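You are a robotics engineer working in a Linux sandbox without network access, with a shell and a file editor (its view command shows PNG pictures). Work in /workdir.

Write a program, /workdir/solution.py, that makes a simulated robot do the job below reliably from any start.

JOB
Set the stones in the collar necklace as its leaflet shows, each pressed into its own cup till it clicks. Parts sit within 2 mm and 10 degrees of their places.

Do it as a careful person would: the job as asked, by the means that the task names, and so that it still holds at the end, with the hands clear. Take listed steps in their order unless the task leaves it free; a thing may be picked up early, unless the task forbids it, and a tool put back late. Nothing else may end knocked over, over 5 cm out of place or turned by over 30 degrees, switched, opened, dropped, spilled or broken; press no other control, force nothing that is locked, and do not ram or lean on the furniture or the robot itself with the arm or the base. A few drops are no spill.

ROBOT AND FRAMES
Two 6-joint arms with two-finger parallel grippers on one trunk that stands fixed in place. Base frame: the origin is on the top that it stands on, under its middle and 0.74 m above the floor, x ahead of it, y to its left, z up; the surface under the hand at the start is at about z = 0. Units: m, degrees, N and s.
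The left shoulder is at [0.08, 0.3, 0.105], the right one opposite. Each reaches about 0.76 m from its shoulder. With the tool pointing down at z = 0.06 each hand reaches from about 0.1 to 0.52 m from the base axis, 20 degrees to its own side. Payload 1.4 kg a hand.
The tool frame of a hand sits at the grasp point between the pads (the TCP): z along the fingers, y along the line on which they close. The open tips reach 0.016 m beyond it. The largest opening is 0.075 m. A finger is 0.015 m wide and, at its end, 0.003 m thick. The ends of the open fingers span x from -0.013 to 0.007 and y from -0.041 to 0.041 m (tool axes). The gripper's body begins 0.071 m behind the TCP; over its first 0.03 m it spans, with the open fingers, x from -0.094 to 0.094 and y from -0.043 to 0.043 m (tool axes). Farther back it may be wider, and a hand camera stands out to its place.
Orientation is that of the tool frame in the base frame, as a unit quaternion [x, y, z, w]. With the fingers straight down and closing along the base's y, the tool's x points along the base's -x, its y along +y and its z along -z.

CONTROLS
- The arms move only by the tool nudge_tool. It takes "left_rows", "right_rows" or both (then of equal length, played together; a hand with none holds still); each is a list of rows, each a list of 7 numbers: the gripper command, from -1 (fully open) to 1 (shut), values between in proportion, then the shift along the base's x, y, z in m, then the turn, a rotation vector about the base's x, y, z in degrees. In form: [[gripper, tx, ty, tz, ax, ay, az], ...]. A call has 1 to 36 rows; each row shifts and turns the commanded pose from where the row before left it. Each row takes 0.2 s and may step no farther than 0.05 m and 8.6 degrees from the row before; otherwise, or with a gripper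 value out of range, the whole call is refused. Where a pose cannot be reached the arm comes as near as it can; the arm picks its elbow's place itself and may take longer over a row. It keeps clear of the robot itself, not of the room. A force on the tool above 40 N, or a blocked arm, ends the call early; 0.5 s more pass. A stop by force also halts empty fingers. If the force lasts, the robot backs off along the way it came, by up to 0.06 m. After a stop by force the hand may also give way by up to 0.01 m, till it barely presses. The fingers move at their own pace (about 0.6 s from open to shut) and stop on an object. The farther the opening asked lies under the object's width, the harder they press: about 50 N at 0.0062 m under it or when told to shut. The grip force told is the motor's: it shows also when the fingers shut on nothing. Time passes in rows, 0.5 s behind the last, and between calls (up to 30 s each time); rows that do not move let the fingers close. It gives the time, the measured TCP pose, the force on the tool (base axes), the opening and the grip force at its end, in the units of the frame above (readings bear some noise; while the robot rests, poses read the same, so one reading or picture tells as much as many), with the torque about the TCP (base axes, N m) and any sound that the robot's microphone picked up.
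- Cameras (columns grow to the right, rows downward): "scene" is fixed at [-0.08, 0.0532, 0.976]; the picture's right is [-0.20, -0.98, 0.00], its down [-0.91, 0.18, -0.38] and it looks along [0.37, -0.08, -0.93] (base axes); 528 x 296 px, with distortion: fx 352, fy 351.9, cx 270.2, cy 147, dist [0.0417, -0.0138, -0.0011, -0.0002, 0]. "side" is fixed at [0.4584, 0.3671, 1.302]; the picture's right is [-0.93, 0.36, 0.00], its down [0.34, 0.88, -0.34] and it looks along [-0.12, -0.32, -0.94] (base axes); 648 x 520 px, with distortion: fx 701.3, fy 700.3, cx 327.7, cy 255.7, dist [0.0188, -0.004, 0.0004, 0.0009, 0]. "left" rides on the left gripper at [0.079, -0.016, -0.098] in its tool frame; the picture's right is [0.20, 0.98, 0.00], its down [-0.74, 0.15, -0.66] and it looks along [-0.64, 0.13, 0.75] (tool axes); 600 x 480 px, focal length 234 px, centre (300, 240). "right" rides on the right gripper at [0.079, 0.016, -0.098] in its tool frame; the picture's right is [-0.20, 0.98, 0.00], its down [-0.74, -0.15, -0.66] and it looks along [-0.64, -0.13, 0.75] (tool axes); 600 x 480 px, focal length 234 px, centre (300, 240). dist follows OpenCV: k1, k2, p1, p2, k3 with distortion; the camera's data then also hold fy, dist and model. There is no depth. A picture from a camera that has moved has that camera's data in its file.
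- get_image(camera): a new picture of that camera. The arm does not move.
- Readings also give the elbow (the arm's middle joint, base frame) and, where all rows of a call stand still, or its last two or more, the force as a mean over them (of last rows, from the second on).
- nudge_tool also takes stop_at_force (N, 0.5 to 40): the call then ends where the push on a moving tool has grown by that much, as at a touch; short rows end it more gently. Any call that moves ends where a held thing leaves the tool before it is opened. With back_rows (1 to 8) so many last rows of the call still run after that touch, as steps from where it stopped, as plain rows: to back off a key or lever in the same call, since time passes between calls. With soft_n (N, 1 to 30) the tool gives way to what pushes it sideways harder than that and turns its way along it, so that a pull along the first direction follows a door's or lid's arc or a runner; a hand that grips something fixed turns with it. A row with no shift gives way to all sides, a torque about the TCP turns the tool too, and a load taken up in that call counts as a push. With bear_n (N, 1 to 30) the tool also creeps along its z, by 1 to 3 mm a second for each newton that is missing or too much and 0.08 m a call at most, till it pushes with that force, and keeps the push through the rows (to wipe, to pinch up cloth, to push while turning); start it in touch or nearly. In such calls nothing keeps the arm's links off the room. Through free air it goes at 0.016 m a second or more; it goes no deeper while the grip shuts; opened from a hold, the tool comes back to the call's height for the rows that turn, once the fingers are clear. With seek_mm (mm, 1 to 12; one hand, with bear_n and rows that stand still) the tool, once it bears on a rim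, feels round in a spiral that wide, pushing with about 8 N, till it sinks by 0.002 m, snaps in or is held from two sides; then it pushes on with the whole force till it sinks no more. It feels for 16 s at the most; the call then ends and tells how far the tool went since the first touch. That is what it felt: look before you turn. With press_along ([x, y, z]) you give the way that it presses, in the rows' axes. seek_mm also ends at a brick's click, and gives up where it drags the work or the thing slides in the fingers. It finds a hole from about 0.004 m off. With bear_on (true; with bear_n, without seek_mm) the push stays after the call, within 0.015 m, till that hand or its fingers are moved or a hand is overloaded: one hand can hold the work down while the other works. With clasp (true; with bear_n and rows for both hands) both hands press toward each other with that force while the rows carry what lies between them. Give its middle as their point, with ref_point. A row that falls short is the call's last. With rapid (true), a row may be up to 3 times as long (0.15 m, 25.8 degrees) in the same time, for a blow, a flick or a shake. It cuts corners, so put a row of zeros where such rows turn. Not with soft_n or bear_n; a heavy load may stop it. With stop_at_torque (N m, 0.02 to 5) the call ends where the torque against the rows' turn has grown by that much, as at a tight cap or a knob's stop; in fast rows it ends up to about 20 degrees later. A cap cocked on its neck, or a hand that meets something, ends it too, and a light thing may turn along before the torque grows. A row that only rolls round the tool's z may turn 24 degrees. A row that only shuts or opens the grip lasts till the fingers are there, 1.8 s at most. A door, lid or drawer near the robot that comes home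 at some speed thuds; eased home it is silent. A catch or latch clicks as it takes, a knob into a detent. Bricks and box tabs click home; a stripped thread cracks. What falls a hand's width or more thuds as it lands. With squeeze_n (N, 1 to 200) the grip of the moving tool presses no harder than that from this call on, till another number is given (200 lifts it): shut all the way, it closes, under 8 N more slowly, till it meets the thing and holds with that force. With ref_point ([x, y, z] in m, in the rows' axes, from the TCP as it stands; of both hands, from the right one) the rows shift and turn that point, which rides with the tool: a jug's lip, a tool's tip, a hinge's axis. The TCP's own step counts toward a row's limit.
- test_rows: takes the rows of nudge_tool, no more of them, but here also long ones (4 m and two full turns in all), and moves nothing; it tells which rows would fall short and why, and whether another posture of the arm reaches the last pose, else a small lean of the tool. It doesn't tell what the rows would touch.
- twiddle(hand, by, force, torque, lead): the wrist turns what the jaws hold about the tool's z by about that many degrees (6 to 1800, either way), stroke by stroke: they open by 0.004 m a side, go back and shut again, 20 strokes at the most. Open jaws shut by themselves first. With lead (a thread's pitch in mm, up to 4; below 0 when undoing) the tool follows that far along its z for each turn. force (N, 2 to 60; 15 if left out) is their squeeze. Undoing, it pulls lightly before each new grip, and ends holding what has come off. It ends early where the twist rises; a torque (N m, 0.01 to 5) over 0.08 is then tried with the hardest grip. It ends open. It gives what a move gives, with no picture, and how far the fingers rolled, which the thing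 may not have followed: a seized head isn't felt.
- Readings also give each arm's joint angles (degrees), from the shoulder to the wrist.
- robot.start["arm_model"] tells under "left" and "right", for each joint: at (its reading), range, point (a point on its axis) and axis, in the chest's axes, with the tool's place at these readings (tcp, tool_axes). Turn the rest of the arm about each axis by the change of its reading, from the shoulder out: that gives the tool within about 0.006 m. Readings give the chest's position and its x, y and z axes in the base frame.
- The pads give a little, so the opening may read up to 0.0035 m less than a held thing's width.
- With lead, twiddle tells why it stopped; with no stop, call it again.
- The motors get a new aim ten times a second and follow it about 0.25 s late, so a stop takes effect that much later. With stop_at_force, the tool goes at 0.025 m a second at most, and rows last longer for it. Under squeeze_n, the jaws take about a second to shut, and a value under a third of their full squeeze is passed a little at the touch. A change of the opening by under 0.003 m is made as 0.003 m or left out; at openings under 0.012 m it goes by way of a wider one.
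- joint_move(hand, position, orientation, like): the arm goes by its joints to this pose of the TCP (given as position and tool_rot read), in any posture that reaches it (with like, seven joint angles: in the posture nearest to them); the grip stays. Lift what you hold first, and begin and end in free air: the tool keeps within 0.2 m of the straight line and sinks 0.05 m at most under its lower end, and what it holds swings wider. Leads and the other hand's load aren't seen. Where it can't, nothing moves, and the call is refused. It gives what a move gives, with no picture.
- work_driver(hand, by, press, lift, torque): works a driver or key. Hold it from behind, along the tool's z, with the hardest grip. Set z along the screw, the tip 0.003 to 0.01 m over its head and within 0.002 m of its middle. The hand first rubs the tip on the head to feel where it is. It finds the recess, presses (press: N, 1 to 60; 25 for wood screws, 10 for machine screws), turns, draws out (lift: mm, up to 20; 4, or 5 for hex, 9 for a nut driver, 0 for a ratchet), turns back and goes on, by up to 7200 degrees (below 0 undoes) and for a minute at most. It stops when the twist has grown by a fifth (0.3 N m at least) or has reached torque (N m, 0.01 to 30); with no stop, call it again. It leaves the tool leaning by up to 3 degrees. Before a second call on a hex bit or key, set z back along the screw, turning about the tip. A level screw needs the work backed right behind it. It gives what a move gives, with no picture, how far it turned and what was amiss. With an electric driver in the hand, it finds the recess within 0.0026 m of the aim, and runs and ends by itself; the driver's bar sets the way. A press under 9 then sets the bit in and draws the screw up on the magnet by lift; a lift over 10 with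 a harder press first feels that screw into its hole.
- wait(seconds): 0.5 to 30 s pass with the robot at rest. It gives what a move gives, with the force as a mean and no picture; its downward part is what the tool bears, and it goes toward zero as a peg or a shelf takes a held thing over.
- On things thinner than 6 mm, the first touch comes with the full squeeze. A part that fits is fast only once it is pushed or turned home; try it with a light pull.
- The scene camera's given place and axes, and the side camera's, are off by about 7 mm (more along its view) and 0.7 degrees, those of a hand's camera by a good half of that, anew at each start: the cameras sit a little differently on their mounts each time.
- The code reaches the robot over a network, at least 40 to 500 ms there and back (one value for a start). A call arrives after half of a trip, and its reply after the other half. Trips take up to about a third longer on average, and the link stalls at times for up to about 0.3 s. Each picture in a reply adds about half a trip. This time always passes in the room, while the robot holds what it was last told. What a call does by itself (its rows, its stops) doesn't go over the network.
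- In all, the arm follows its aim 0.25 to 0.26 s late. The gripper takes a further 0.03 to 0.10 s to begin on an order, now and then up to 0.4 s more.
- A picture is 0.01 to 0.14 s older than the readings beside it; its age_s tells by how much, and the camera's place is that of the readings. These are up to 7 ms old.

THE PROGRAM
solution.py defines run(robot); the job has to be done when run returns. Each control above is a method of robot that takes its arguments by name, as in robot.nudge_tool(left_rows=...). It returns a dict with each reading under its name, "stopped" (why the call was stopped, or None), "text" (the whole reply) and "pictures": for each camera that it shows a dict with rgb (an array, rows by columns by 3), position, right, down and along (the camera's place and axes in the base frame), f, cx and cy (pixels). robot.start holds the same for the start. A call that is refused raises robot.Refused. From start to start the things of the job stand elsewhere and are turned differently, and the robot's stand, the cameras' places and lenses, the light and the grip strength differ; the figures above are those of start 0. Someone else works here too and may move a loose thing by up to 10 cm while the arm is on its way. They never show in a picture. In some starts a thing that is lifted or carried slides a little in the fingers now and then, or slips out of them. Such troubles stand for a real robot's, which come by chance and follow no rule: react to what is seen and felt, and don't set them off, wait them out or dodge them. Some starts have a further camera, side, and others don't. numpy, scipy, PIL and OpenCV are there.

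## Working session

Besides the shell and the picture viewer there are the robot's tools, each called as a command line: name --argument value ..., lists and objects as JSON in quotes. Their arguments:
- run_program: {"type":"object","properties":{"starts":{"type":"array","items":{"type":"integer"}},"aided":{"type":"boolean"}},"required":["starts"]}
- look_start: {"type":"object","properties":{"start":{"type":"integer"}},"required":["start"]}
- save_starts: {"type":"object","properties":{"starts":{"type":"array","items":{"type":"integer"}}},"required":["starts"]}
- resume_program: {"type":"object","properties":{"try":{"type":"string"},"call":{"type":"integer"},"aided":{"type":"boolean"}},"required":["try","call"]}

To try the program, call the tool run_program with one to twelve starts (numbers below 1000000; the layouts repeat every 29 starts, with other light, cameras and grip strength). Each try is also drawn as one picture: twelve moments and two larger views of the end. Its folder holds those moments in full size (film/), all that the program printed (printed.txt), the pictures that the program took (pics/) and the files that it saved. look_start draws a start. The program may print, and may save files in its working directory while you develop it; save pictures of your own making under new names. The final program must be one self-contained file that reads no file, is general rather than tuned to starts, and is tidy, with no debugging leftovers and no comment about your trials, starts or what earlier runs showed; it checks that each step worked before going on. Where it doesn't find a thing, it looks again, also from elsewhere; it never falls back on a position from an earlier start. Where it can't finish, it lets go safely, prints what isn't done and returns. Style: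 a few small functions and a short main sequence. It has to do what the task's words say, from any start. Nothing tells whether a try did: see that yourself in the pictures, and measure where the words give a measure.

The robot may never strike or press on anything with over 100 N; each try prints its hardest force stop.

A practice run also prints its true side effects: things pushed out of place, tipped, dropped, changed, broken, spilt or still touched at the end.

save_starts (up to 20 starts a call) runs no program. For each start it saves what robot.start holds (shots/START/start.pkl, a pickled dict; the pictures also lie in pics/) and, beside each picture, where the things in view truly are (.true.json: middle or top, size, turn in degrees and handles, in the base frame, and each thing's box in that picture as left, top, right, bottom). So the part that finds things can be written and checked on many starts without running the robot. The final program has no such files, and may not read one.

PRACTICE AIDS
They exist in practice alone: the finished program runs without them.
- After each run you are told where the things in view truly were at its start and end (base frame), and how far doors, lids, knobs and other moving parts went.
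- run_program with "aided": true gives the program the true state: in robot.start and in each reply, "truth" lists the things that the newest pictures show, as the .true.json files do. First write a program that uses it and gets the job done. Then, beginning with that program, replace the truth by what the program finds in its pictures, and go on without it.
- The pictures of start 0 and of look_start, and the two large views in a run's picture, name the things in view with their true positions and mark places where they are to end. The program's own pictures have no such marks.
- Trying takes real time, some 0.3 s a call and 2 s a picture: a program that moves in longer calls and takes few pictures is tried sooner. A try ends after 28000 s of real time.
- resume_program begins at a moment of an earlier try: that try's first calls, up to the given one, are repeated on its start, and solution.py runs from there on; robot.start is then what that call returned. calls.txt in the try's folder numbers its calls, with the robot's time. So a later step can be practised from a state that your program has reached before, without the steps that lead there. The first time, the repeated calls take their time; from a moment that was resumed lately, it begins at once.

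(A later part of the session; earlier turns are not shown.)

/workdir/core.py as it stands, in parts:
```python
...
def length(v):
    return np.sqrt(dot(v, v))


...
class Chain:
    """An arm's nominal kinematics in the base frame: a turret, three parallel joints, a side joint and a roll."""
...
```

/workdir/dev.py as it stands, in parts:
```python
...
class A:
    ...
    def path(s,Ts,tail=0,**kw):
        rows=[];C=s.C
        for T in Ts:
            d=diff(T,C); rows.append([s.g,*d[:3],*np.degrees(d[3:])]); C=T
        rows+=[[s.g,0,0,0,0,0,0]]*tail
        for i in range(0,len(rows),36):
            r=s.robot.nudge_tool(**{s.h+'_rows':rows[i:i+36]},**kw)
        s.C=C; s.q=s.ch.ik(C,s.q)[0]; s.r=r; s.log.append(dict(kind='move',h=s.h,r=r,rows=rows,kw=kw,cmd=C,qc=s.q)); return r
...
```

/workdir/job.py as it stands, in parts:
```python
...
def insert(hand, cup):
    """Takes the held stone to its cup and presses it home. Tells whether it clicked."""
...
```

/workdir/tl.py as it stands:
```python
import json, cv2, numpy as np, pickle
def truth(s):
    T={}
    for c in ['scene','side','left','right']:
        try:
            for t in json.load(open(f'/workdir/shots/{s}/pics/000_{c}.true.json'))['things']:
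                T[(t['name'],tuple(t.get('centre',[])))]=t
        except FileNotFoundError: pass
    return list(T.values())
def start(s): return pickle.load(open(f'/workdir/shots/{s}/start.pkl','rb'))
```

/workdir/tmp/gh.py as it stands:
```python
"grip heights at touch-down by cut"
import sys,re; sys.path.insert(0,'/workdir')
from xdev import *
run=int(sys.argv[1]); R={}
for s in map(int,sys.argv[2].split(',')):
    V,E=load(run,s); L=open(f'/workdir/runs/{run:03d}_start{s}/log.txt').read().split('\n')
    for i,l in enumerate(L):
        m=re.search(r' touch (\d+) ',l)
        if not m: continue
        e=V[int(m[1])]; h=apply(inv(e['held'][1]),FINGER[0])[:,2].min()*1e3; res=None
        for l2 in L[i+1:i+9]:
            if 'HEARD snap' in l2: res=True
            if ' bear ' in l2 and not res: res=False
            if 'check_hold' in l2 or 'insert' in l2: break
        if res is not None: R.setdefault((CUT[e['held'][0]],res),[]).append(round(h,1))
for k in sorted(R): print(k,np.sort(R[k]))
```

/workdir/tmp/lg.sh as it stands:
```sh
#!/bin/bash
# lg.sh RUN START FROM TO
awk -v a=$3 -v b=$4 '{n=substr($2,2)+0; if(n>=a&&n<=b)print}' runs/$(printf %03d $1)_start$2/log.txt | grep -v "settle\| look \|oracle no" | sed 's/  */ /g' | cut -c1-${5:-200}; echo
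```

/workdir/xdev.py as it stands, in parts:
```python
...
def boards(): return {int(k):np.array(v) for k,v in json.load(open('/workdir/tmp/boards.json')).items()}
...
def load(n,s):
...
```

run_program --starts '[60,63,65,69,70,71,72,73]' --aided true

```text
start 60: the program ran to its end; ended at 1184 s after 591 calls; force stops 0; side effects: none; picture: runs/023_start60/film.png
truly, at the start (base frame, m): teal round stone middle [0.468, 0.099, 0.018], turned 94.0 degrees; teal round stone middle [0.461, 0.158, 0.018], turned -158.0 degrees; teal round stone middle [0.509, -0.128, 0.008], turned -19.0 degrees; red round stone middle [0.312, 0.285, 0.008], turned 3.0 degrees; red round stone middle [0.473, -0.14, 0.018], turned -38.0 degrees; white round stone middle [0.299, -0.261, 0.018], turned 123.0 degrees; white round stone middle [0.389, -0.155, 0.018], turned 49.0 degrees; purple square stone middle [0.381, 0.123, 0.017], turned -26.0 degrees; purple square stone middle [0.225, 0.184, 0.017], turned -153.0 degrees; green square stone middle [0.182, -0.114, 0.007], turned 37.0 degrees; green square stone middle [0.417, 0.175, 0.017], turned 155.0 degrees; blue oval stone middle [0.175, 0.174, 0.008], turned 66.0 degrees; pink drop stone middle [0.195, -0.064, 0.007], turned 126.0 degrees; teal t-shirt middle [0.356, -0.562, 0.036], its own corners (two of the hem, then the upper outer ends) [[0.36, -0.641, 0.005], [0.352, -0.569, 0.005], [0.454, -0.513, 0.005], [0.279, -0.617, 0.005]], the middle of its top edge [0.379, -0.478, 0.009], 20% lying open; white basket middle [0.365, -0.565, 0.043], turned 0.0 degrees; short brown ring cone middle [0.675, 0.295, 0.028], turned -90.0 degrees
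truly, at the end (base frame, m): teal round stone middle [0.345, -0.021, 0.021], turned -143.0 degrees; teal round stone middle [0.368, 0.036, 0.021], turned -13.0 degrees; teal round stone middle [0.37, -0.077, 0.021], turned 48.0 degrees; red round stone middle [0.352, -0.051, 0.021], turned 74.0 degrees; red round stone middle [0.351, 0.01, 0.021], turned -161.0 degrees; white round stone middle [0.396, -0.093, 0.021], turned 9.0 degrees; white round stone middle [0.394, 0.053, 0.021], turned 66.0 degrees; purple square stone middle [0.313, 0.016, 0.02], turned 1.0 degrees; purple square stone middle [0.314, -0.059, 0.02], turned -179.0 degrees; green square stone middle [0.334, -0.091, 0.02], turned -179.0 degrees; green square stone middle [0.332, 0.049, 0.02], turned -89.0 degrees; blue oval stone middle [0.308, -0.022, 0.021], turned 92.0 degrees; pink drop stone middle [0.267, -0.022, 0.021], turned -90.0 degrees; teal t-shirt middle [0.356, -0.562, 0.036], its own corners (two of the hem, then the upper outer ends) [[0.36, -0.641, 0.005], [0.352, -0.569, 0.005], [0.454, -0.513, 0.005], [0.279, -0.617, 0.005]], the middle of its top edge [0.379, -0.478, 0.009], 20% lying open; white basket middle [0.365, -0.565, 0.043], turned 0.0 degrees
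real 1167s cpu 62s sim 1184s calls 591 pics 200

start 63: the program ran to its end; ended at 1345 s after 681 calls; force stops 0; side effects: none; picture: runs/023_start63/film.png
truly, at the start (base frame, m): teal round stone middle [0.431, 0.145, 0.018], turned 22.0 degrees; teal round stone middle [0.509, 0.196, 0.008], turned 42.0 degrees; teal round stone middle [0.521, -0.181, 0.008], turned -2.0 degrees; red round stone middle [0.335, 0.207, 0.018], turned 158.0 degrees; red round stone middle [0.366, -0.223, 0.018], turned -89.0 degrees; white round stone middle [0.195, -0.075, 0.008], turned 79.0 degrees; white round stone middle [0.412, -0.187, 0.018], turned 70.0 degrees; purple square stone middle [0.454, -0.17, 0.017], turned 1.0 degrees; purple square stone middle [0.275, 0.28, 0.007], turned 141.0 degrees; green square stone middle [0.222, -0.212, 0.017], turned 125.0 degrees; green square stone middle [0.486, 0.145, 0.017], turned 108.0 degrees; blue oval stone middle [0.181, 0.138, 0.008], turned -69.0 degrees; pink drop stone middle [0.289, -0.205, 0.018], turned 17.0 degrees; teal t-shirt middle [0.356, -0.562, 0.036], its own corners (two of the hem, then the upper outer ends) [[0.36, -0.641, 0.005], [0.352, -0.569, 0.005], [0.454, -0.513, 0.005], [0.279, -0.617, 0.005]], the middle of its top edge [0.379, -0.478, 0.009], 20% lying open; white basket middle [0.365, -0.565, 0.043], turned 0.0 degrees; short brown ring cone middle [0.675, 0.295, 0.028], turned -90.0 degrees
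truly, at the end (base frame, m): teal round stone middle [0.345, -0.021, 0.021], turned 11.0 degrees; teal round stone middle [0.368, 0.035, 0.021], turned 0.0 degrees; teal round stone middle [0.37, -0.077, 0.021], turned 0.0 degrees; red round stone middle [0.351, 0.009, 0.021], turned 173.0 degrees; red round stone middle [0.352, -0.052, 0.021], turned 124.0 degrees; white round stone middle [0.393, 0.053, 0.021], turned -83.0 degrees; white round stone middle [0.397, -0.093, 0.021], turned -95.0 degrees; purple square stone middle [0.312, 0.016, 0.02], turned 2.0 degrees; purple square stone middle [0.314, -0.06, 0.02], turned 91.0 degrees; green square stone middle [0.335, -0.092, 0.02], turned 1.0 degrees; green square stone middle [0.332, 0.048, 0.02], turned -89.0 degrees; blue oval stone middle [0.308, -0.022, 0.021], turned -91.0 degrees; pink drop stone middle [0.267, -0.023, 0.021], turned -89.0 degrees; teal t-shirt middle [0.356, -0.562, 0.036], its own corners (two of the hem, then the upper outer ends) [[0.36, -0.641, 0.005], [0.352, -0.569, 0.005], [0.454, -0.513, 0.005], [0.279, -0.617, 0.005]], the middle of its top edge [0.379, -0.478, 0.009], 20% lying open; white basket middle [0.365, -0.565, 0.043], turned 0.0 degrees
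real 1306s cpu 85s sim 1345s calls 681 pics 236

start 65: the program ran to its end; ended at 1884 s after 1649 calls; force stops 0; side effects: none; picture: runs/023_start65/film.png
truly, at the start (base frame, m): teal round stone middle [0.423, 0.227, 0.018], turned 21.0 degrees; teal round stone middle [0.376, 0.213, 0.018], turned 48.0 degrees; teal round stone middle [0.357, -0.097, 0.018], turned -80.0 degrees; red round stone middle [0.387, 0.28, 0.018], turned -80.0 degrees; red round stone middle [0.29, -0.104, 0.018], turned -82.0 degrees; white round stone middle [0.172, -0.121, 0.018], turned -73.0 degrees; white round stone middle [0.421, -0.122, 0.018], turned 156.0 degrees; purple square stone middle [0.335, 0.189, 0.017], turned -93.0 degrees; purple square stone middle [0.145, 0.196, 0.007], turned 116.0 degrees; green square stone middle [0.113, -0.097, 0.007], turned 98.0 degrees; green square stone middle [0.404, 0.173, 0.017], turned -107.0 degrees; blue oval stone middle [0.149, 0.292, 0.008], turned -64.0 degrees; pink drop stone middle [0.324, -0.249, 0.008], turned -45.0 degrees; teal t-shirt middle [0.306, -0.512, 0.036], its own corners (two of the hem, then the upper outer ends) [[0.31, -0.591, 0.005], [0.302, -0.519, 0.005], [0.404, -0.463, 0.005], [0.229, -0.567, 0.005]], the middle of its top edge [0.329, -0.428, 0.009], 20% lying open; short white ring cone middle [0.625, -0.345, 0.028], turned -90.0 degrees; short brown ring cone middle [0.625, 0.345, 0.028], turned -90.0 degrees
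truly, at the end (base frame, m): teal round stone middle [0.319, -0.026, 0.021], turned 3.0 degrees; teal round stone middle [0.318, 0.086, 0.021], turned 166.0 degrees; teal round stone middle [0.295, 0.03, 0.021], turned 129.0 degrees; red round stone middle [0.301, -0.001, 0.021], turned -120.0 degrees; red round stone middle [0.3, 0.06, 0.021], turned -60.0 degrees; white round stone middle [0.346, -0.042, 0.021], turned -84.0 degrees; white round stone middle [0.343, 0.103, 0.021], turned 36.0 degrees; purple square stone middle [0.262, 0.067, 0.02], turned 91.0 degrees; purple square stone middle [0.264, -0.009, 0.02], turned -179.0 degrees; green square stone middle [0.284, -0.041, 0.02], turned -179.0 degrees; green square stone middle [0.282, 0.1, 0.02], turned -89.0 degrees; blue oval stone middle [0.149, 0.292, 0.008], turned -64.0 degrees; pink drop stone middle [0.216, 0.028, 0.021], turned -88.0 degrees; teal t-shirt middle [0.306, -0.512, 0.036], its own corners (two of the hem, then the upper outer ends) [[0.31, -0.591, 0.005], [0.302, -0.519, 0.005], [0.404, -0.463, 0.005], [0.229, -0.567, 0.005]], the middle of its top edge [0.329, -0.428, 0.009], 20% lying open; white basket middle [0.315, -0.515, 0.043], turned 0.0 degrees; short grey ring cone middle [0.625, -0.455, 0.028], turned -90.0 degrees
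Stopped: a stone of this step could not be set
Not done: the blue stone for the cup at [-53.   0.] mm on the board.
real 1607s cpu 123s sim 1884s calls 1649 pics 296

start 69: the program ran to its end; ended at 1232 s after 618 calls; force stops 0; side effects: none; picture: runs/023_start69/film.png
truly, at the start (base frame, m): teal round stone middle [0.345, 0.111, 0.018], turned -171.0 degrees; teal round stone middle [0.476, 0.12, 0.018], turned -52.0 degrees; teal round stone middle [0.434, -0.223, 0.018], turned -158.0 degrees; red round stone middle [0.338, 0.22, 0.018], turned -119.0 degrees; red round stone middle [0.478, -0.201, 0.018], turned 115.0 degrees; white round stone middle [0.288, -0.183, 0.018], turned 77.0 degrees; white round stone middle [0.406, -0.147, 0.018], turned 111.0 degrees; purple square stone middle [0.395, 0.15, 0.017], turned -102.0 degrees; purple square stone middle [0.203, 0.233, 0.007], turned -65.0 degrees; green square stone middle [0.196, -0.081, 0.007], turned -123.0 degrees; green square stone middle [0.491, 0.186, 0.017], turned 0.0 degrees; blue oval stone middle [0.192, 0.104, 0.008], turned 43.0 degrees; pink drop stone middle [0.189, -0.162, 0.008], turned 163.0 degrees; teal t-shirt middle [0.356, -0.562, 0.036], its own corners (two of the hem, then the upper outer ends) [[0.36, -0.641, 0.005], [0.352, -0.569, 0.005], [0.454, -0.513, 0.005], [0.279, -0.617, 0.005]], the middle of its top edge [0.379, -0.478, 0.009], 20% lying open; white basket middle [0.365, -0.565, 0.043], turned 0.0 degrees; short brown ring cone middle [0.675, 0.295, 0.028], turned -90.0 degrees
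truly, at the end (base frame, m): teal round stone middle [0.345, -0.019, 0.021], turned -123.0 degrees; teal round stone middle [0.37, 0.036, 0.021], turned 109.0 degrees; teal round stone middle [0.368, -0.076, 0.021], turned 32.0 degrees; red round stone middle [0.352, 0.011, 0.021], turned -167.0 degrees; red round stone middle [0.351, -0.05, 0.021], turned 113.0 degrees; white round stone middle [0.394, -0.093, 0.021], turned -70.0 degrees; white round stone middle [0.396, 0.053, 0.021], turned 125.0 degrees; purple square stone middle [0.314, 0.019, 0.02], turned -90.0 degrees; purple square stone middle [0.313, -0.057, 0.02], turned 0.0 degrees; green square stone middle [0.334, 0.051, 0.02], turned 179.0 degrees; green square stone middle [0.333, -0.089, 0.02], turned 0.0 degrees; blue oval stone middle [0.308, -0.019, 0.021], turned -92.0 degrees; pink drop stone middle [0.267, -0.018, 0.021], turned -90.0 degrees; teal t-shirt middle [0.356, -0.562, 0.036], its own corners (two of the hem, then the upper outer ends) [[0.36, -0.641, 0.005], [0.352, -0.569, 0.005], [0.454, -0.513, 0.005], [0.279, -0.617, 0.005]], the middle of its top edge [0.379, -0.478, 0.009], 20% lying open; white basket middle [0.365, -0.565, 0.043], turned 0.0 degrees
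real 1195s cpu 69s sim 1232s calls 618 pics 206

start 70: the program ran to its end; ended at 1176 s after 560 calls; force stops 0; side effects: none; picture: runs/023_start70/film.png
truly, at the start (base frame, m): teal round stone middle [0.336, 0.241, 0.018], turned 15.0 degrees; teal round stone middle [0.486, 0.167, 0.018], turned 126.0 degrees; teal round stone middle [0.474, -0.128, 0.018], turned 53.0 degrees; red round stone middle [0.294, 0.195, 0.018], turned 16.0 degrees; red round stone middle [0.404, -0.127, 0.018], turned -46.0 degrees; white round stone middle [0.357, -0.277, 0.008], turned 70.0 degrees; white round stone middle [0.488, -0.163, 0.018], turned -15.0 degrees; purple square stone middle [0.496, 0.23, 0.017], turned 0.0 degrees; purple square stone middle [0.225, 0.193, 0.017], turned 11.0 degrees; green square stone middle [0.3, -0.14, 0.017], turned 70.0 degrees; green square stone middle [0.413, 0.241, 0.017], turned -76.0 degrees; blue oval stone middle [0.165, 0.236, 0.008], turned -31.0 degrees; pink drop stone middle [0.203, -0.056, 0.008], turned -50.0 degrees; teal t-shirt middle [0.356, -0.512, 0.036], its own corners (two of the hem, then the upper outer ends) [[0.36, -0.591, 0.005], [0.352, -0.519, 0.005], [0.454, -0.463, 0.005], [0.279, -0.567, 0.005]], the middle of its top edge [0.379, -0.428, 0.009], 20% lying open; white basket middle [0.365, -0.515, 0.043], turned 0.0 degrees; black project board middle [0.36, 0.03, 0.01], turned -90.0 degrees
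truly, at the end (base frame, m): teal round stone middle [0.369, 0.086, 0.021], turned -31.0 degrees; teal round stone middle [0.346, 0.029, 0.021], turned -102.0 degrees; teal round stone middle [0.371, -0.027, 0.021], turned 58.0 degrees; red round stone middle [0.352, 0.06, 0.021], turned -160.0 degrees; red round stone middle [0.353, -0.001, 0.021], turned -42.0 degrees; white round stone middle [0.397, -0.043, 0.021], turned -57.0 degrees; white round stone middle [0.395, 0.103, 0.021], turned -121.0 degrees; purple square stone middle [0.315, -0.009, 0.02], turned -89.0 degrees; purple square stone middle [0.314, 0.066, 0.02], turned -179.0 degrees; green square stone middle [0.336, -0.041, 0.02], turned -179.0 degrees; green square stone middle [0.333, 0.099, 0.02], turned -89.0 degrees; blue oval stone middle [0.309, 0.028, 0.021], turned 90.0 degrees; pink drop stone middle [0.268, 0.028, 0.021], turned -89.0 degrees; teal t-shirt middle [0.356, -0.512, 0.036], its own corners (two of the hem, then the upper outer ends) [[0.36, -0.591, 0.005], [0.352, -0.519, 0.005], [0.454, -0.463, 0.005], [0.279, -0.567, 0.005]], the middle of its top edge [0.379, -0.428, 0.009], 20% lying open; white basket middle [0.365, -0.515, 0.043], turned 0.0 degrees
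real 1144s cpu 63s sim 1176s calls 560 pics 186

start 71: the program ran to its end; ended at 1208 s after 597 calls; force stops 0; side effects: none; picture: runs/023_start71/film.png
truly, at the start (base frame, m): teal round stone middle [0.526, 0.109, 0.008], turned -75.0 degrees; teal round stone middle [0.392, 0.105, 0.018], turned 80.0 degrees; teal round stone middle [0.349, -0.151, 0.018], turned 9.0 degrees; red round stone middle [0.299, 0.176, 0.018], turned 178.0 degrees; red round stone middle [0.41, -0.176, 0.018], turned -87.0 degrees; white round stone middle [0.248, -0.144, 0.018], turned 133.0 degrees; white round stone middle [0.404, -0.225, 0.018], turned 88.0 degrees; purple square stone middle [0.461, 0.14, 0.017], turned 174.0 degrees; purple square stone middle [0.241, 0.159, 0.017], turned 73.0 degrees; green square stone middle [0.182, -0.219, 0.007], turned 100.0 degrees; green square stone middle [0.494, 0.203, 0.017], turned -174.0 degrees; blue oval stone middle [0.186, 0.132, 0.008], turned -71.0 degrees; pink drop stone middle [0.183, -0.141, 0.008], turned -4.0 degrees; teal t-shirt middle [0.356, -0.562, 0.036], its own corners (two of the hem, then the upper outer ends) [[0.36, -0.641, 0.005], [0.352, -0.569, 0.005], [0.454, -0.513, 0.005], [0.279, -0.617, 0.005]], the middle of its top edge [0.379, -0.478, 0.009], 20% lying open; white basket middle [0.365, -0.565, 0.043], turned 0.0 degrees; short brown ring cone middle [0.675, 0.295, 0.028], turned -90.0 degrees
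truly, at the end (base frame, m): teal round stone middle [0.369, -0.077, 0.021], turned 126.0 degrees; teal round stone middle [0.367, 0.035, 0.021], turned -102.0 degrees; teal round stone middle [0.344, -0.021, 0.021], turned 36.0 degrees; red round stone middle [0.35, 0.009, 0.021], turned -73.0 degrees; red round stone middle [0.351, -0.052, 0.021], turned 90.0 degrees; white round stone middle [0.393, 0.052, 0.021], turned 65.0 degrees; white round stone middle [0.395, -0.093, 0.021], turned -13.0 degrees; purple square stone middle [0.313, -0.06, 0.02], turned -180.0 degrees; purple square stone middle [0.312, 0.016, 0.02], turned 91.0 degrees; green square stone middle [0.333, -0.092, 0.02], turned -89.0 degrees; green square stone middle [0.331, 0.049, 0.02], turned -179.0 degrees; blue oval stone middle [0.307, -0.022, 0.021], turned -89.0 degrees; pink drop stone middle [0.266, -0.023, 0.021], turned -89.0 degrees; teal t-shirt middle [0.356, -0.562, 0.036], its own corners (two of the hem, then the upper outer ends) [[0.36, -0.641, 0.005], [0.352, -0.569, 0.005], [0.454, -0.513, 0.005], [0.279, -0.617, 0.005]], the middle of its top edge [0.379, -0.478, 0.009], 20% lying open; white basket middle [0.365, -0.565, 0.043], turned 0.0 degrees
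real 1224s cpu 69s sim 1208s calls 597 pics 201

start 72: the program ran to its end; ended at 1315 s after 672 calls; force stops 0; side effects: none; picture: runs/023_start72/film.png
truly, at the start (base frame, m): teal round stone middle [0.442, 0.149, 0.018], turned -142.0 degrees; teal round stone middle [0.483, -0.144, 0.018], turned -138.0 degrees; teal round stone middle [0.375, -0.141, 0.018], turned -32.0 degrees; red round stone middle [0.31, 0.283, 0.008], turned 0.0 degrees; red round stone middle [0.523, -0.189, 0.008], turned -135.0 degrees; white round stone middle [0.269, -0.247, 0.018], turned -139.0 degrees; white round stone middle [0.455, -0.198, 0.018], turned 47.0 degrees; purple square stone middle [0.508, 0.165, 0.013], turned 9.0 degrees; purple square stone middle [0.263, 0.27, 0.007], turned -175.0 degrees; green square stone middle [0.184, -0.189, 0.007], turned -145.0 degrees; green square stone middle [0.346, 0.203, 0.017], turned 167.0 degrees; blue oval stone middle [0.187, 0.229, 0.008], turned 74.0 degrees; pink drop stone middle [0.306, -0.288, 0.014], turned -3.0 degrees; teal t-shirt middle [0.356, -0.562, 0.036], its own corners (two of the hem, then the upper outer ends) [[0.36, -0.641, 0.005], [0.352, -0.569, 0.005], [0.454, -0.513, 0.005], [0.279, -0.617, 0.005]], the middle of its top edge [0.379, -0.478, 0.009], 20% lying open; white basket middle [0.365, -0.565, 0.043], turned 0.0 degrees; short brown ring cone middle [0.675, 0.295, 0.028], turned -90.0 degrees
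truly, at the end (base frame, m): teal round stone middle [0.369, 0.035, 0.021], turned -156.0 degrees; teal round stone middle [0.37, -0.077, 0.021], turned -81.0 degrees; teal round stone middle [0.346, -0.021, 0.021], turned -14.0 degrees; red round stone middle [0.352, -0.051, 0.021], turned 26.0 degrees; red round stone middle [0.352, 0.01, 0.021], turned 52.0 degrees; white round stone middle [0.396, -0.093, 0.021], turned 28.0 degrees; white round stone middle [0.395, 0.052, 0.021], turned -109.0 degrees; purple square stone middle [0.314, 0.017, 0.02], turned -179.0 degrees; purple square stone middle [0.314, -0.059, 0.02], turned -179.0 degrees; green square stone middle [0.335, -0.091, 0.02], turned 0.0 degrees; green square stone middle [0.333, 0.049, 0.02], turned -89.0 degrees; blue oval stone middle [0.309, -0.021, 0.021], turned 90.0 degrees; pink drop stone middle [0.268, -0.022, 0.021], turned -89.0 degrees; teal t-shirt middle [0.356, -0.562, 0.036], its own corners (two of the hem, then the upper outer ends) [[0.36, -0.641, 0.005], [0.352, -0.569, 0.005], [0.454, -0.513, 0.005], [0.279, -0.617, 0.005]], the middle of its top edge [0.379, -0.478, 0.009], 20% lying open; white basket middle [0.365, -0.565, 0.043], turned 0.0 degrees
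real 1345s cpu 78s sim 1315s calls 672 pics 226

start 73: the program ran to its end; ended at 1827 s after 868 calls; force stops 0; side effects: none; picture: runs/023_start73/film.png
truly, at the start (base frame, m): teal round stone middle [0.512, 0.152, 0.008], turned -91.0 degrees; teal round stone middle [0.402, 0.244, 0.018], turned 157.0 degrees; teal round stone middle [0.524, -0.154, 0.008], turned 172.0 degrees; red round stone middle [0.308, 0.257, 0.018], turned -78.0 degrees; red round stone middle [0.449, -0.125, 0.018], turned -1.0 degrees; white round stone middle [0.208, -0.058, 0.008], turned -90.0 degrees; white round stone middle [0.487, -0.102, 0.018], turned 173.0 degrees; purple square stone middle [0.364, 0.201, 0.017], turned -74.0 degrees; purple square stone middle [0.245, 0.239, 0.017], turned -31.0 degrees; green square stone middle [0.29, -0.102, 0.017], turned 28.0 degrees; green square stone middle [0.38, 0.151, 0.017], turned 91.0 degrees; blue oval stone middle [0.229, 0.182, 0.018], turned -180.0 degrees; pink drop stone middle [0.204, 0.047, 0.008], turned 140.0 degrees; teal t-shirt middle [0.356, -0.512, 0.036], its own corners (two of the hem, then the upper outer ends) [[0.36, -0.591, 0.005], [0.352, -0.519, 0.005], [0.454, -0.463, 0.005], [0.279, -0.567, 0.005]], the middle of its top edge [0.379, -0.428, 0.009], 20% lying open; white basket middle [0.365, -0.515, 0.043], turned 0.0 degrees; black project board middle [0.36, 0.03, 0.01], turned -90.0 degrees
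truly, at the end (base frame, m): teal round stone middle [0.346, 0.03, 0.021], turned 119.0 degrees; teal round stone middle [0.369, 0.086, 0.021], turned 169.0 degrees; teal round stone middle [0.37, -0.026, 0.021], turned -126.0 degrees; red round stone middle [0.352, 0.06, 0.021], turned 93.0 degrees; red round stone middle [0.352, -0.001, 0.021], turned 16.0 degrees; white round stone middle [0.396, -0.043, 0.021], turned 70.0 degrees; white round stone middle [0.395, 0.103, 0.021], turned -166.0 degrees; purple square stone middle [0.314, 0.067, 0.02], turned -89.0 degrees; purple square stone middle [0.314, -0.008, 0.02], turned 90.0 degrees; green square stone middle [0.334, -0.041, 0.02], turned 90.0 degrees; green square stone middle [0.333, 0.1, 0.02], turned -89.0 degrees; blue oval stone middle [0.309, 0.029, 0.021], turned -91.0 degrees; pink drop stone middle [0.267, 0.029, 0.021], turned -90.0 degrees; teal t-shirt middle [0.356, -0.512, 0.036], its own corners (two of the hem, then the upper outer ends) [[0.36, -0.591, 0.005], [0.352, -0.519, 0.005], [0.454, -0.463, 0.005], [0.279, -0.567, 0.005]], the middle of its top edge [0.379, -0.428, 0.009], 20% lying open; white basket middle [0.365, -0.515, 0.043], turned 0.0 degrees
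real 1636s cpu 112s sim 1827s calls 868 pics 310
```

```bash
cd /workdir; python3 tmp/sm.py 23 60,63,65,69,70,71,72,73; python3 tmp/td.py 23 60,63,65,69,70,71,72,73;  python3 tmp/gh.py 23 60,63,65,69,70,71,72,73; grep -h "bear 2 " runs/023_start*/log.txt | sed 's/.*bear 2 //' | awk -F']' '{print $1}' | tr -d '[,' | python3 -c "
import sys,numpy as np
a=np.loadtxt(sys.stdin); print(len(a)); print('lat',np.percentile(np.hypot(a[:,0],a[:,1]),[0,10,50,90,100])); print('z',np.percentile(a[:,2],[0,10,50,90,100]))"
```

```text
== 60
SURVEY | #73 te t0 L z14.4 b16 SET | #107 re t0 R z14.7 b16 SET | #152 re t90 t91 L put | #183 re t0 L z14.7 b16 SET | #219 te t0 L z15.7 b16 SET | #252 te t0 R z13.9 b16 SET | #292 wh t0 R z15.3 b16 SET | #325 wh t0 R z15.2 b16 SET | #362 pu t0 L z14.7 b16 SET | #396 pu t0 L z14.6 b10 SET | #429 gr t0 L z14.4 b16 SET | #464 gr t0 R z14.2 b16 SET | #498 pi t90 R put | #520 pi t0 R z15.2 b16 SET | #547 bl t0 L z13.4 b16 SET
== 63
SURVEY | #72 te t0 L z15.7 b16 SET | #110 re t0 L z14.5 b16 SET | #143 re t111(true0)(e76) t109(true0)(e76) R-lost | SURVEY | #218 re t0 t0 R z14.6 b16 SET | #254 te t0 L noins put | #284 te t0 L z15.7 b16 SET | #315 te t85 t87 R put | #341 te t0 R z15. b16 SET | #376 wh t0 L z14.4 b16 SET | #417 wh t0 R z15.7 b16 SET | #449 pu t0 R z14.4 b16 SET | #478 pu t0 t0 L z14.6 b16 SET | #524 gr t0 L z14.9 b16 SET | #563 gr t0 R z14.8 b10 SET | #604 pi t0 t0 R z13.8 b16 SET | #647 bl t0 L z13.9 b16 SET
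== 65
SURVEY | #72 te t0 R z14.3 b16 SET | #102 re t0 R z14.5 b16 SET | #129 re t0 t0 L z14.7 b16 SET | #169 te t0 L z15. b16 SET | #196 te t0 L z13.6 b16 SET | #223 wh t0 R z14.8 b16 SET | #259 wh t0 R z14.6 b16 SET | #295 pu t0 L z14.3 b16 SET | #327 pu t0 t0 L z13.8 b16 SET | #397 gr t0 L z11.1 b16 SET | #422 gr t0 t0 R z13.6 b16 SET | #464 pi t0 R z13.4 b16 SET | #494 bl t0 L noplan t0(e5) R noplan | #544 bl t0 L noplan t0(e5) R noplan | #590 bl t0 L noplan t0(e5) R noplan | #636 bl t0 L noplan t0(e5) R noplan | #682 bl t0 L noplan t0(e5) R noplan | #728 bl R-noview t0 L noplan | SURVEY | #825 bl t0 L noplan R-noview | #877 bl t0 L noplan R-noview | #922 bl R-noview t0 L noplan | #965 bl t0 L noplan R-noview | #1015 bl t0 L noplan R-noview | #1060 bl R-noview t0 L noplan | SURVEY | #1167 bl t0 L noplan R-noview | #1214 bl t0 L noplan R-noview | #1259 bl R-noview t0 L noplan | #1302 bl t0 L noplan R-noview | #1352 bl t0 L noplan R-noview | #1402 bl R-noview t0 L noplan | SURVEY | #1507 bl t0 L noplan R-noview | #1559 bl t0 L noplan R-noview | #1604 bl R-noview t0 L noplan
== 69
SURVEY | #73 te t0 L z14.4 b16 SET | #109 re t0 L z14.6 b16 SET | #134 re t0 R z14.7 b16 SET | #166 te t0 L z14.5 b16 SET | #200 te t0 R z14.8 b16 SET | #242 wh t0 R z15.2 b16 SET | #275 wh t0 R z15.4 b16 SET | #311 pu t0 L z14.8 b16 SET | #339 pu t0 L z14. b16 SET | #371 gr t0 R z6. b16 SET | #411 gr t0 L z9.1 b16 SET | #451 pi t178 R put | #481 pi t91 t83 R put | #504 pi t0 R z14.9 b16 SET | #535 bl t179 L put | #563 bl t91 L put | #587 bl t0 L z14.3 b16 SET
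== 70
SURVEY | #72 te t0 L z14.9 b16 SET | #114 re t0 L z14.7 b16 SET | #149 re t0 R z14.5 b16 SET | #181 te t0 L z14.5 b16 SET | #216 te t0 R z14.9 b16 SET | #250 wh t0 R noins put | #273 wh t0 L z14.5 b16 SET | #309 wh t0 R z14.4 b16 SET | #341 pu t0 L z14.6 b16 SET | #379 pu t0 t0 L z14.6 b16 SET | #414 gr t0 L z14.9 b16 SET | #443 gr t0 R z14.8 b16 SET | #477 pi t0 R z14.2 b16 SET | #506 bl t0 L z14.2 b16 SET
== 71
SURVEY | #72 te t0 R z14.5 b16 SET | #100 re t0 L z14.8 b16 SET | #139 re t0 R z14.7 b16 SET | #171 te t0 L z14.6 b16 SET | #203 te t0(true180) L z15.3 b23 noins put | #244 te t179 L put | #267 te t89 L put | #288 te t0 L z14.7 b16 SET | #317 wh t0 R z15.5 b16 SET | #357 wh t0 R z15.6 b16 SET | #386 pu t0 L z15.1 b16 SET | #426 pu t0 L z15.2 b16 SET | #463 gr t0 L z15.2 b16 SET | #490 gr t0 R z14. b10 SET | #525 pi t0 R z13.5 b16 SET | #555 bl t0 L z14.2 b16 SET
== 72
SURVEY | #72 te t0 R z15. b16 SET | #106 re t163(true180) t15(true180) R put | #131 re t180 L put | #159 re t86 t91 L put | #190 re t0 L z14.6 b16 SET | #217 re t92 t88 L put | #246 re t0 L z15. b16 SET | #274 te t0 L z15.4 b16 SET | #303 te t0 R z14.8 b16 SET | #333 wh t0 R z15. b16 SET | #374 wh t0 R z14.7 b16 SET | #408 pu t35 L put | #432 pu t0 L z14.6 b16 SET | #459 pu t0 t0 L z14.1 b16 SET | #501 gr t0 L z15. b16 SET | #530 gr t0 R z14. b16 SET | #566 pi t30 t30 R put | #596 pi t0 R z14.7 b16 SET | #629 bl t0 L z14.2 b16 SET
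== 73
SURVEY | #72 te t83 t93 L put | #98 te t88 t89 L put | #124 te t0 L z14.7 b16 SET | #160 re t0 L moved nopick | #170 re t146(true0)(e80) t87(true0)(e79) L-lost | SURVEY | #242 re t0 L z14.6 b16 SET | #281 re t0 t0 R z14.8 b16 SET | #319 te t0 L z15. b10 SET | #354 te t133 t135 R put | #382 te t92 t90 R put | #407 te t0 R z14.7 b16 SET | #438 wh t0 R z14.9 b16 SET | #475 wh t62(true0)(e175) t90(true0)(e182) R-lost | SURVEY | #544 wh t93 t90 R put | #572 wh t0 R z15.8 b16 SET | #603 pu t0 L z14.7 b16 SET | #633 pu t0 L z14.9 b16 SET | #667 gr t0 L z14.7 b16 SET | #698 gr t0 R z14.2 b16 SET | #728 pi t0 t0 L z17.1 z15.5 b23 noins put | #784 pi t178(true0) t0 L z14.6 b16 SET | #819 bl t0 L z16.8 z14.3 b16 SET
s73 v276 pink l r0.34 before rad -0.6 tan 0.5 z 6.6 | touch rad 1.7 tan 0.2 z 17.1 slant 1
s73 v306 blue l r0.37 before rad 0.1 tan -0.5 z 6.7 | touch rad 1.9 tan -0.0 z 16.8 slant 1
105 in: mean [ 0.4  -0.65 -0.05  6.    0.35 -0.05 14.5   1.75] sd [0.04 0.52 0.47 0.57 0.83 0.41 1.17 3.1 ]
2 rim: mean [ 0.36 -0.26 -0.02  6.68  1.77  0.07 16.95  1.18] sd [0.02 0.32 0.51 0.07 0.08 0.11 0.13 0.03]
[15.4 15.4 15.4 15.4 15.4 15.4 15.4 15.5 15.5 15.5 15.5 15.5 15.5 15.5 15.5 15.5 15.6 15.6 15.6 15.6 15.6 15.6 15.6 15.7 15.7 15.7 15.8 15.8 15.8 15.9 15.9 16.  16.  16.  16.1 16.2 16.3 16.3 16.3
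 16.6 16.7 16.9 17.4 18.7 18.8]
('drop', False) [7.2]
('drop', True) [6.8 7.  7.1 7.1 7.1 7.2 7.3 7.4]
('oval', True) [7.3 7.3 7.3 7.6 7.9 8.2 8.3]
('round', False) [7.8]
('round', True) [6.3 6.3 6.4 6.4 6.5 6.8 6.8 6.8 6.9 6.9 6.9 6.9 7.  7.  7.  7.  7.  7.1 7.1 7.2 7.2 7.2 7.2 7.2 7.2 7.2 7.3 7.3 7.3 7.4 7.4 7.4 7.4 7.5 7.5 7.5 7.5 7.6 7.6 7.6 7.7 7.7 7.7 7.7 7.7 7.8 7.8 7.8 7.8
 7.9 7.9 7.9 7.9 8.  8.1 8.2]
('square', True) [5.7 6.4 6.4 6.6 6.6 6.7 6.7 7.  7.  7.1 7.1 7.1 7.1 7.2 7.3 7.3 7.3 7.4 7.4 7.5 7.5 7.6 7.7 7.7 7.7 7.8 7.8 7.9 7.9 7.9 8.4 8.7]
105
lat [0.31144823 1.38444621 3.4        5.44184258 8.24844834]
z [5.57  6.822 7.09  7.472 9.82 ]
```

```bash
cd /workdir && awk '{n=substr($2,2)+0; if(n>=494&&n<=545)print}' runs/023_start65/log.txt | sed 's/  */ /g' | cut -c1-170; grep -h "oracle no" runs/023_start*/log.txt | sed 's/.*oracle no//; s/[0-9.]\+/N/g' | sort | uniq -c | sort -rn | head
```

```text
 970 #494 set_stone: True SET
 970 #494 advance: True
 970 #494 advance ======== blue [-53. 0.] 0 from blue [-161.8 262.3 6.9]
 986 #504 oracle no (row 3: the arm would meet the robot's body; short by 0.004 m and 7.0 
 986 #505 oracle no (row 12: the arm would meet the robot's body; short by 0.016 m and 1.0
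 986 #506 oracle no (row 14: the arm would meet the robot's body; short by 0.015 m and 1.0
 986 #507 oracle no (row 17: the arm would meet the robot's body; short by 0.016 m and 1.0
 986 #508 oracle no (row 21: the arm would meet the robot's body; short by 0.015 m and 1.0
 986 #509 oracle no (row 27: the arm would meet the robot's body; short by 0.017 m and 1.0
 986 #510 oracle no (row 9: the arm would meet the robot's body; short by 0.021 m and 1.0 
 986 #511 oracle no (row 11: the arm would meet the robot's body; short by 0.021 m and 1.0
 986 #512 oracle no (row 13: the arm would meet the robot's body; short by 0.021 m and 1.0
 986 #513 oracle no (row 18: the arm would meet the robot's body; short by 0.022 m and 2.0
 986 #514 oracle no (row 24: the arm would meet the robot's body; short by 0.021 m and 1.0
 992 #517 fit_stone: [(154, 43), (155, 40), (156, 55)] score 0.62 lead 0.17 match 0.90 blue [-160.4 261.7 7.3] tilt 0 yaw 26 | true[-1. 0. 1.] tilt 0 yaw -64
 992 #517 inspect: left True
 992 #518 oracle no (row 13: the arm would meet the robot's body; short by 0.008 m and 1.0
 992 #519 oracle no (row 15: the arm would meet the robot's body; short by 0.008 m and 1.0
 992 #520 oracle no (row 19: the arm would meet the robot's body; short by 0.009 m and 1.0
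 992 #521 oracle no (row 25: the arm would meet the robot's body; short by 0.008 m and 1.0
 992 #522 oracle no (row 4: the arm would meet the robot's body; short by 0.016 m and 0.0 
 992 #523 oracle no (row 6: the arm would meet the robot's body; short by 0.015 m and 0.0 
 992 #524 oracle no (row 8: the arm would meet the robot's body; short by 0.016 m and 0.0 
 992 #525 oracle no (row 9: the arm would meet the robot's body; short by 0.016 m and 0.0 
 992 #526 oracle no (row 13: the arm would meet the robot's body; short by 0.015 m and 0.0
 992 #527 oracle no (row 17: the arm would meet the robot's body; short by 0.016 m and 0.0
 992 #528 oracle no (row 6: the arm would meet the robot's body; short by 0.009 m and 0.0 
 992 #529 oracle no (row 7: the arm would meet the robot's body; short by 0.009 m and 0.0 
 992 #530 oracle no (row 9: the arm would meet the robot's body; short by 0.009 m and 0.0 
 992 #531 oracle no (row 11: the arm would meet the robot's body; short by 0.009 m and 0.0
 992 #532 oracle no (row 14: the arm would meet the robot's body; short by 0.007 m and 0.0
 992 #533 oracle no (row 19: the arm would meet the robot's body; short by 0.009 m and 0.0
 992 #533 plan_grasp: NONE
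 1009 #541 oracle no (row 2: the arm would meet the other arm; short by 0.001 m and 6.0 deg
 1013 #544 fit_stone: [(157, 35), (158, 38)] score 0.59 lead 0.09 match 0.83 blue [-162.5 267.1 7.2] tilt 0 yaw 30 | true[ 2. -5. 1.] tilt 0 yaw -64
 1013 #544 inspect: right True
 1013 #544 plan_grasp: NONE
 1013 #544 advance: True
 1013 #544 advance ======== blue [-53. 0.] 0 from blue [-162.5 267.1 6.8]
    347  (row N: the arm would meet the robot's body; short by N m and N
    185  (row N: the arm would meet the robot's body; short by N m and N 
    140  (row N: the arm would meet the other arm; short by N m and N de
     23  (row N: the arm would meet the other arm; short by N m and N deg
      5  (row N: the arm would meet the robot's body; short by N m and N d
      2  (row N: the arm would meet the other arm; short by N m and N degre
      1  (row N: joint N at its end (N is at the shoulder); short by N m an
```

```bash
cd /workdir && tmp/lg.sh 23 69 371 411 200; tmp/lg.sh 23 73 728 800 200
```

```text
 743 #371 set_stone: True SET
 743 #371 advance: True
 743 #371 advance ======== green [-27.8 70.2] 0 from green [-164.4 -60.7 7. ]
 762 #382 fit_stone: [(126, 145), (127, 107), (128, 63)] score 0.50 lead 0.09 match 0.77 green [-163. -61.3 7.6] tilt 0 yaw 147 | true[-1. 0. -1.] tilt 0 yaw -123
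 762 #382 inspect: right True
 762 #383 plan_grasp: reach 0.26 slant 0 lean 0 w 17.0 tip [-0. 0. 7.4] q [ 50. 11. 117. 55. 89. 38.]
 766 #385 still_there: True 129 129 green [-163. -61.4 7.4] tilt 0 yaw 147 | true[-1. 0. -0.] tilt 0 yaw -123
 776 #390 shut 0.016
 778 #391 pick: True width 0.016 held [ 0.2 0. 15.4]
 778 #391 insert cup [-27.8 70.2 13.4] collar [-0.4 0. ]
 781 #393 check_hold: True 132 228 held [-0.3 -0.1 15.4] axis [-0.0, 0.0, -1.0] F [-4.9, -4.5, -1.7] base [-30.7 70.1 41.3] green [-30.8 70.1 48.7] tilt 0 yaw 91 | true[-0. 1. -1.] tilt 1 yaw -179
 806 #405 touch 138 128 base [-31.5 64.8 6. ] F [2.6, 2.5, 3.8] green [-31.5 64.9 13.4] tilt 1 yaw 91 | true[2. 6. 9.] tilt 1 yaw 180
 809 #406 bear 10 [4.04, 3.01, 9.99] [0.3341, 0.0431, 0.0348]
 812 #407 HEARD snap
 812 #407 bear 16 [3.89, 2.17, 15.31] [0.3343, 0.0426, 0.0332]
 816 #408 bear 2 [-2.93, -4.38, 6.66] [0.3345, 0.0428, 0.0342]
 816 #408 insert: True
 819 #410 let_go: green [-28.6 70.9 19.8] tilt 2 slant 1
 820 #411 set_stone: True SET
 820 #411 advance: True
 820 #411 advance ======== green [-27.8 -70.2] 0 from green [130.9 205.8 17.5]

 1526 #728 set_stone: True SET
 1526 #728 advance: True
 1526 #728 advance ======== pink [-99. 0.] 0 from pink [-154.9 19.5 7.1]
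 1547 #738 fit_stone: [(263, 138), (264, 110), (265, 70)] score 0.36 lead 0.04 match 0.86 pink [-156.6 17.2 7.7] tilt 0 yaw -129 | true[ 1. -0. 0.] tilt 0 yaw 140
 1558 #744 fit_stone: [(263, 138), (264, 110), (265, 70), (266, 105), (267, 78)] score 0.36 lead 0.01 match 0.83 pink [-156.8 17.2 8. ] tilt 0 yaw -129 | true[ 1. -0. 0.] tilt 0 yaw 140
 1558 #744 inspect: left True
 1558 #745 plan_grasp: reach 0.29 slant 0 lean 0 w 18.7 tip [ 2.6 -1.5 7.4] q [ 67. 9. 120. 54. 87. -95.]
 1563 #747 still_there: True 268 193 pink [-157. 17. 8.] tilt 0 yaw -129 | true[1. 0. 0.] tilt 0 yaw 140
 1578 #754 shut 0.0177
 1581 #755 pick: True width 0.0177 held [ 2.3 1. 15.7]
 1581 #755 insert cup [-99. 0. 13.4] collar [ 0.6 -0.3]
 1586 #757 check_hold: True 272 159 held [ 2.4 0.9 15.7] axis [-0.0, 0.0, -1.0] F [-2.8, 3.4, -0.6] base [-102.6 -0.8 39.5] pink [-97.9 -0.7 46.9] tilt 0 yaw 1 | true[ 1. -0. 0.] tilt 0 yaw -91
 1604 #765 touch 276 139 base [-97.1 -2.4 17.1] F [4.4, -3.3, 6.9] pink [-92.4 -2.2 24.5] tilt 1 yaw 0 | true[ 0. 0. -0.] tilt 1 yaw -92
 1608 #768 check_hold: True 277 174 held [ 2.4 0.9 15.6] axis [-0.0, 0.0, -1.0] F [-0.6, 0.6, -1.9] base [-98.4 -1. 35.4] pink [-93.7 -0.9 42.8] tilt 0 yaw 1 | true[ 1. -0. -1.] tilt 0 yaw -93
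 1618 #772 touch 279 132 base [-98.4 -0.8 15.5] F [1.9, -3.1, 7.7] pink [-93.8 -0.7 23. ] tilt 1 yaw 1 | true[ 1. -0. 0.] tilt 1 yaw -93
 1621 #773 bear 10 [3.38, -3.89, 10.96] [0.2677, 0.0339, 0.0372]
 1624 #774 bear 16 [1.17, -1.5, 15.44] [0.2671, 0.0336, 0.0363]
 1628 #775 bear 23 [0.54, -0.38, 22.01] [0.2669, 0.0336, 0.0351]
 1632 #776 bear 2 [-3.91, 4.59, 8.49] [0.2671, 0.0339, 0.0366]
 1635 #778 insert: False
 1635 #778 set_stone: False NOT SET
 1635 #778 put_down 
 1635 #779 check_hold: True 280 152 held [ 2.5 0.9 15.4] axis [-0.01, -0.0, -1.0] F [-1.4, 2.2, -3.3] base [-100. 1.2 30.6] pink [-95.3 1.3 38. ] tilt 1 yaw 0 | true[ 0. -0. 0.] tilt 3 yaw -93
 1648 #784 let_go: pink [-39.4 158.8 17.8] tilt 0 slant 0
 1648 #784 advance: True
 1648 #784 advance ======== pink [-99. 0.] 0 from pink [-39.4 158.8 17.8]
 1660 #791 fit_stone: [(282, 62), (283, 55), (284, 46)] score 0.38 lead 0.01 match 0.88 pink [-40. 164.4 17.6] tilt 178 yaw 87 | true[-0. -2. 0.] tilt 0 yaw -3
 1669 #795 fit_stone: [(282, 62), (283, 55), (284, 46), (285, 116), (286, 104)] score 0.38 lead 0.02 match 0.98 pink [-40.3 162.6 18.5] tilt 0 yaw 88 | true[ 0. -1. -0.] tilt 0 yaw -3
 1669 #795 inspect: left True
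 1669 #795 plan_grasp: reach 0.29 slant 0 lean -0 w 18.6 tip [ 0. -0. 7.4] q [ 13. 6. 120. 56. 88. 99.]
 1676 #797 still_there: True 287 105 pink [-40.4 162.8 18.6] tilt 0 yaw 88 | true[ 0. -1. -1.] tilt 0 yaw -3
 1683 #800 shut 0.0175
```

```bash
cd /workdir && python3 - <<'EOF'
import pickle,glob
for f in glob.glob('runs/014_start*/calls.pkl')[:3]:
    C=pickle.load(open(f,'rb'))
    n=0
    for c in C:
        t=str(c)
        if 'fall short' in t and n<2:
            n+=1; i=t.find('fall short'); print(t[max(0,i-200):i+600]); print('--')
EOF
python3 - <<'EOF'
import sys; sys.path.insert(0,'/workdir')
from job import *
from tl import truth,start
import json
B={int(k):np.array(v) for k,v in json.load(open('/workdir/tmp/boards.json')).items()}
st=start(0); c=Chain(st,'left'); print(np.degrees(c.limits).round(), c.points.round(3), c.axes.round(2))
R=[]
for s in range(29):
    for t in truth(s):
        if 'stone' in t['name']:
            p=np.array(t['centre']); r=length((p-ARM_FEET)[:,:2])
            if r.min()<0.15: R.append((r.min(),s,t['name'],p,t['tilt'],t['yaw'],B[s]))
for r in sorted(R,key=lambda r:r[0]): print('%.3f'%r[0],*r[1:])
EOF
```

```text
6310162599374318, -0.0120578833920807], [-1.0, -0.013280757273046007, -0.003686795059018144, -0.013160940526545234, -0.5975530048255637, 0.6309966521893361, -0.005987990290713428]]}, "left hand would fall short: row 18 (row 18: the arm would meet the robot's body; short by 0.019 m and 1.0 degrees; no clear posture reaches the last pose from here; it does with the tool turned by [-8.0, 13.0, -2.0] degrees about the base axes)", {'stopped': None, 'time_s': 127.7, 'left_position': [0.2318, 0.2284, 0.0516], 'left_tool_rot': [-0.203, 0.946, 0.05, 0.248], 'left_wrist_force': [2.8, -1.9, 1.5], 'left_mean force': [2.34, -0.81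, 2.23], 'left_wrist_torque': [-0.02, 0.09, -0.04], 'left_grip_width': 0.075, 'left_gripper_force': 0.1, 'left_joint angles': [33.7, -29.7, 0.0, 143.8, 48.9, 114.3, 54.2], 'le
--
[[-105.  105.]
 [ -88.  118.]
 [   2.  175.]
 [ -88.   88.]
 [   2.  178.]
 [-118.  118.]] [[0.06  0.3   0.064]
 [0.08  0.3   0.105]
 [0.191 0.3   0.344]
 [0.443 0.3   0.361]
 [0.483 0.3   0.287]
 [0.443 0.3   0.252]] [[ 0.  0. -1.]
 [ 0.  1.  0.]
 [ 0.  1. -0.]
 [ 0.  1. -0.]
 [ 1. -0.  0.]
 [-0. -0.  1.]]
0.067 28 white round stone [ 0.125 -0.316  0.008] 90 -84.0 [ 0.31 -0.12  0.  ]
0.089 7 blue oval stone [0.149 0.292 0.008] 0 -64.0 [0.31 0.03 0.  ]
0.095 16 purple square stone [0.127 0.233 0.007] 0 -65.0 [0.31 0.08 0.  ]
0.101 16 blue oval stone [0.161 0.291 0.013] 33 -46.0 [0.31 0.08 0.  ]
0.102 18 purple square stone [0.157 0.27  0.007] 0 -66.0 [0.31 0.03 0.  ]
0.104 1 purple square stone [0.149 0.247 0.007] 0 -134.0 [ 0.31 -0.02  0.  ]
0.111 1 white round stone [ 0.155 -0.243  0.008] 0 -1.0 [ 0.31 -0.02  0.  ]
0.117 23 green square stone [ 0.162 -0.242  0.007] 0 116.0 [ 0.36 -0.07  0.  ]
0.123 3 blue oval stone [0.162 0.232 0.014] 35 109.0 [0.31 0.03 0.  ]
0.123 12 blue oval stone [0.165 0.236 0.008] 0 -31.0 [0.36 0.03 0.  ]
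0.123 6 purple square stone [0.112 0.188 0.007] 0 -92.0 [0.31 0.03 0.  ]
0.125 26 pink drop stone [ 0.133 -0.198  0.008] 0 144.0 [0.31 0.03 0.  ]
0.126 20 blue oval stone [0.182 0.268 0.018] 0 116.0 [0.31 0.08 0.  ]
0.126 10 purple square stone [0.181 0.264 0.007] 0 177.0 [0.36 0.03 0.  ]
0.127 1 pink drop stone [ 0.116 -0.186  0.008] 0 5.0 [ 0.31 -0.02  0.  ]
0.131 4 purple square stone [0.163 0.219 0.007] 0 41.0 [ 0.31 -0.07  0.  ]
0.133 21 purple square stone [0.192 0.288 0.007] 0 31.0 [ 0.31 -0.02  0.  ]
0.134 7 purple square stone [0.145 0.196 0.007] 0 116.0 [0.31 0.03 0.  ]
0.135 26 blue oval stone [0.13  0.184 0.008] 0 -147.0 [0.31 0.03 0.  ]
0.141 27 blue oval stone [0.143 0.186 0.008] 0 58.0 [0.31 0.03 0.  ]
0.141 26 purple square stone [0.2   0.317 0.007] 0 -45.0 [0.31 0.03 0.  ]
0.143 0 green square stone [ 0.168 -0.207  0.007] 0 168.0 [ 0.36 -0.02  0.  ]
0.144 21 blue oval stone [0.128 0.173 0.008] 0 122.0 [ 0.31 -0.02  0.  ]
0.145 19 blue oval stone [0.168 0.203 0.008] 0 47.0 [ 0.36 -0.02  0.  ]
0.145 14 blue oval stone [0.187 0.229 0.008] 0 74.0 [ 0.36 -0.02  0.  ]
0.146 18 green square stone [ 0.118 -0.166  0.007] 0 -11.0 [0.31 0.03 0.  ]
0.146 17 white round stone [ 0.206 -0.292  0.008] 0 131.0 [ 0.36 -0.07  0.  ]
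0.146 13 green square stone [ 0.182 -0.219  0.007] 0 100.0 [ 0.36 -0.02  0.  ]
0.147 17 green square stone [ 0.182 -0.218  0.007] 0 112.0 [ 0.36 -0.07  0.  ]
0.147 20 purple square stone [0.192 0.365 0.007] 0 100.0 [0.31 0.08 0.  ]
0.150 6 white round stone [ 0.141 -0.174  0.008] 0 -47.0 [0.31 0.03 0.  ]
```

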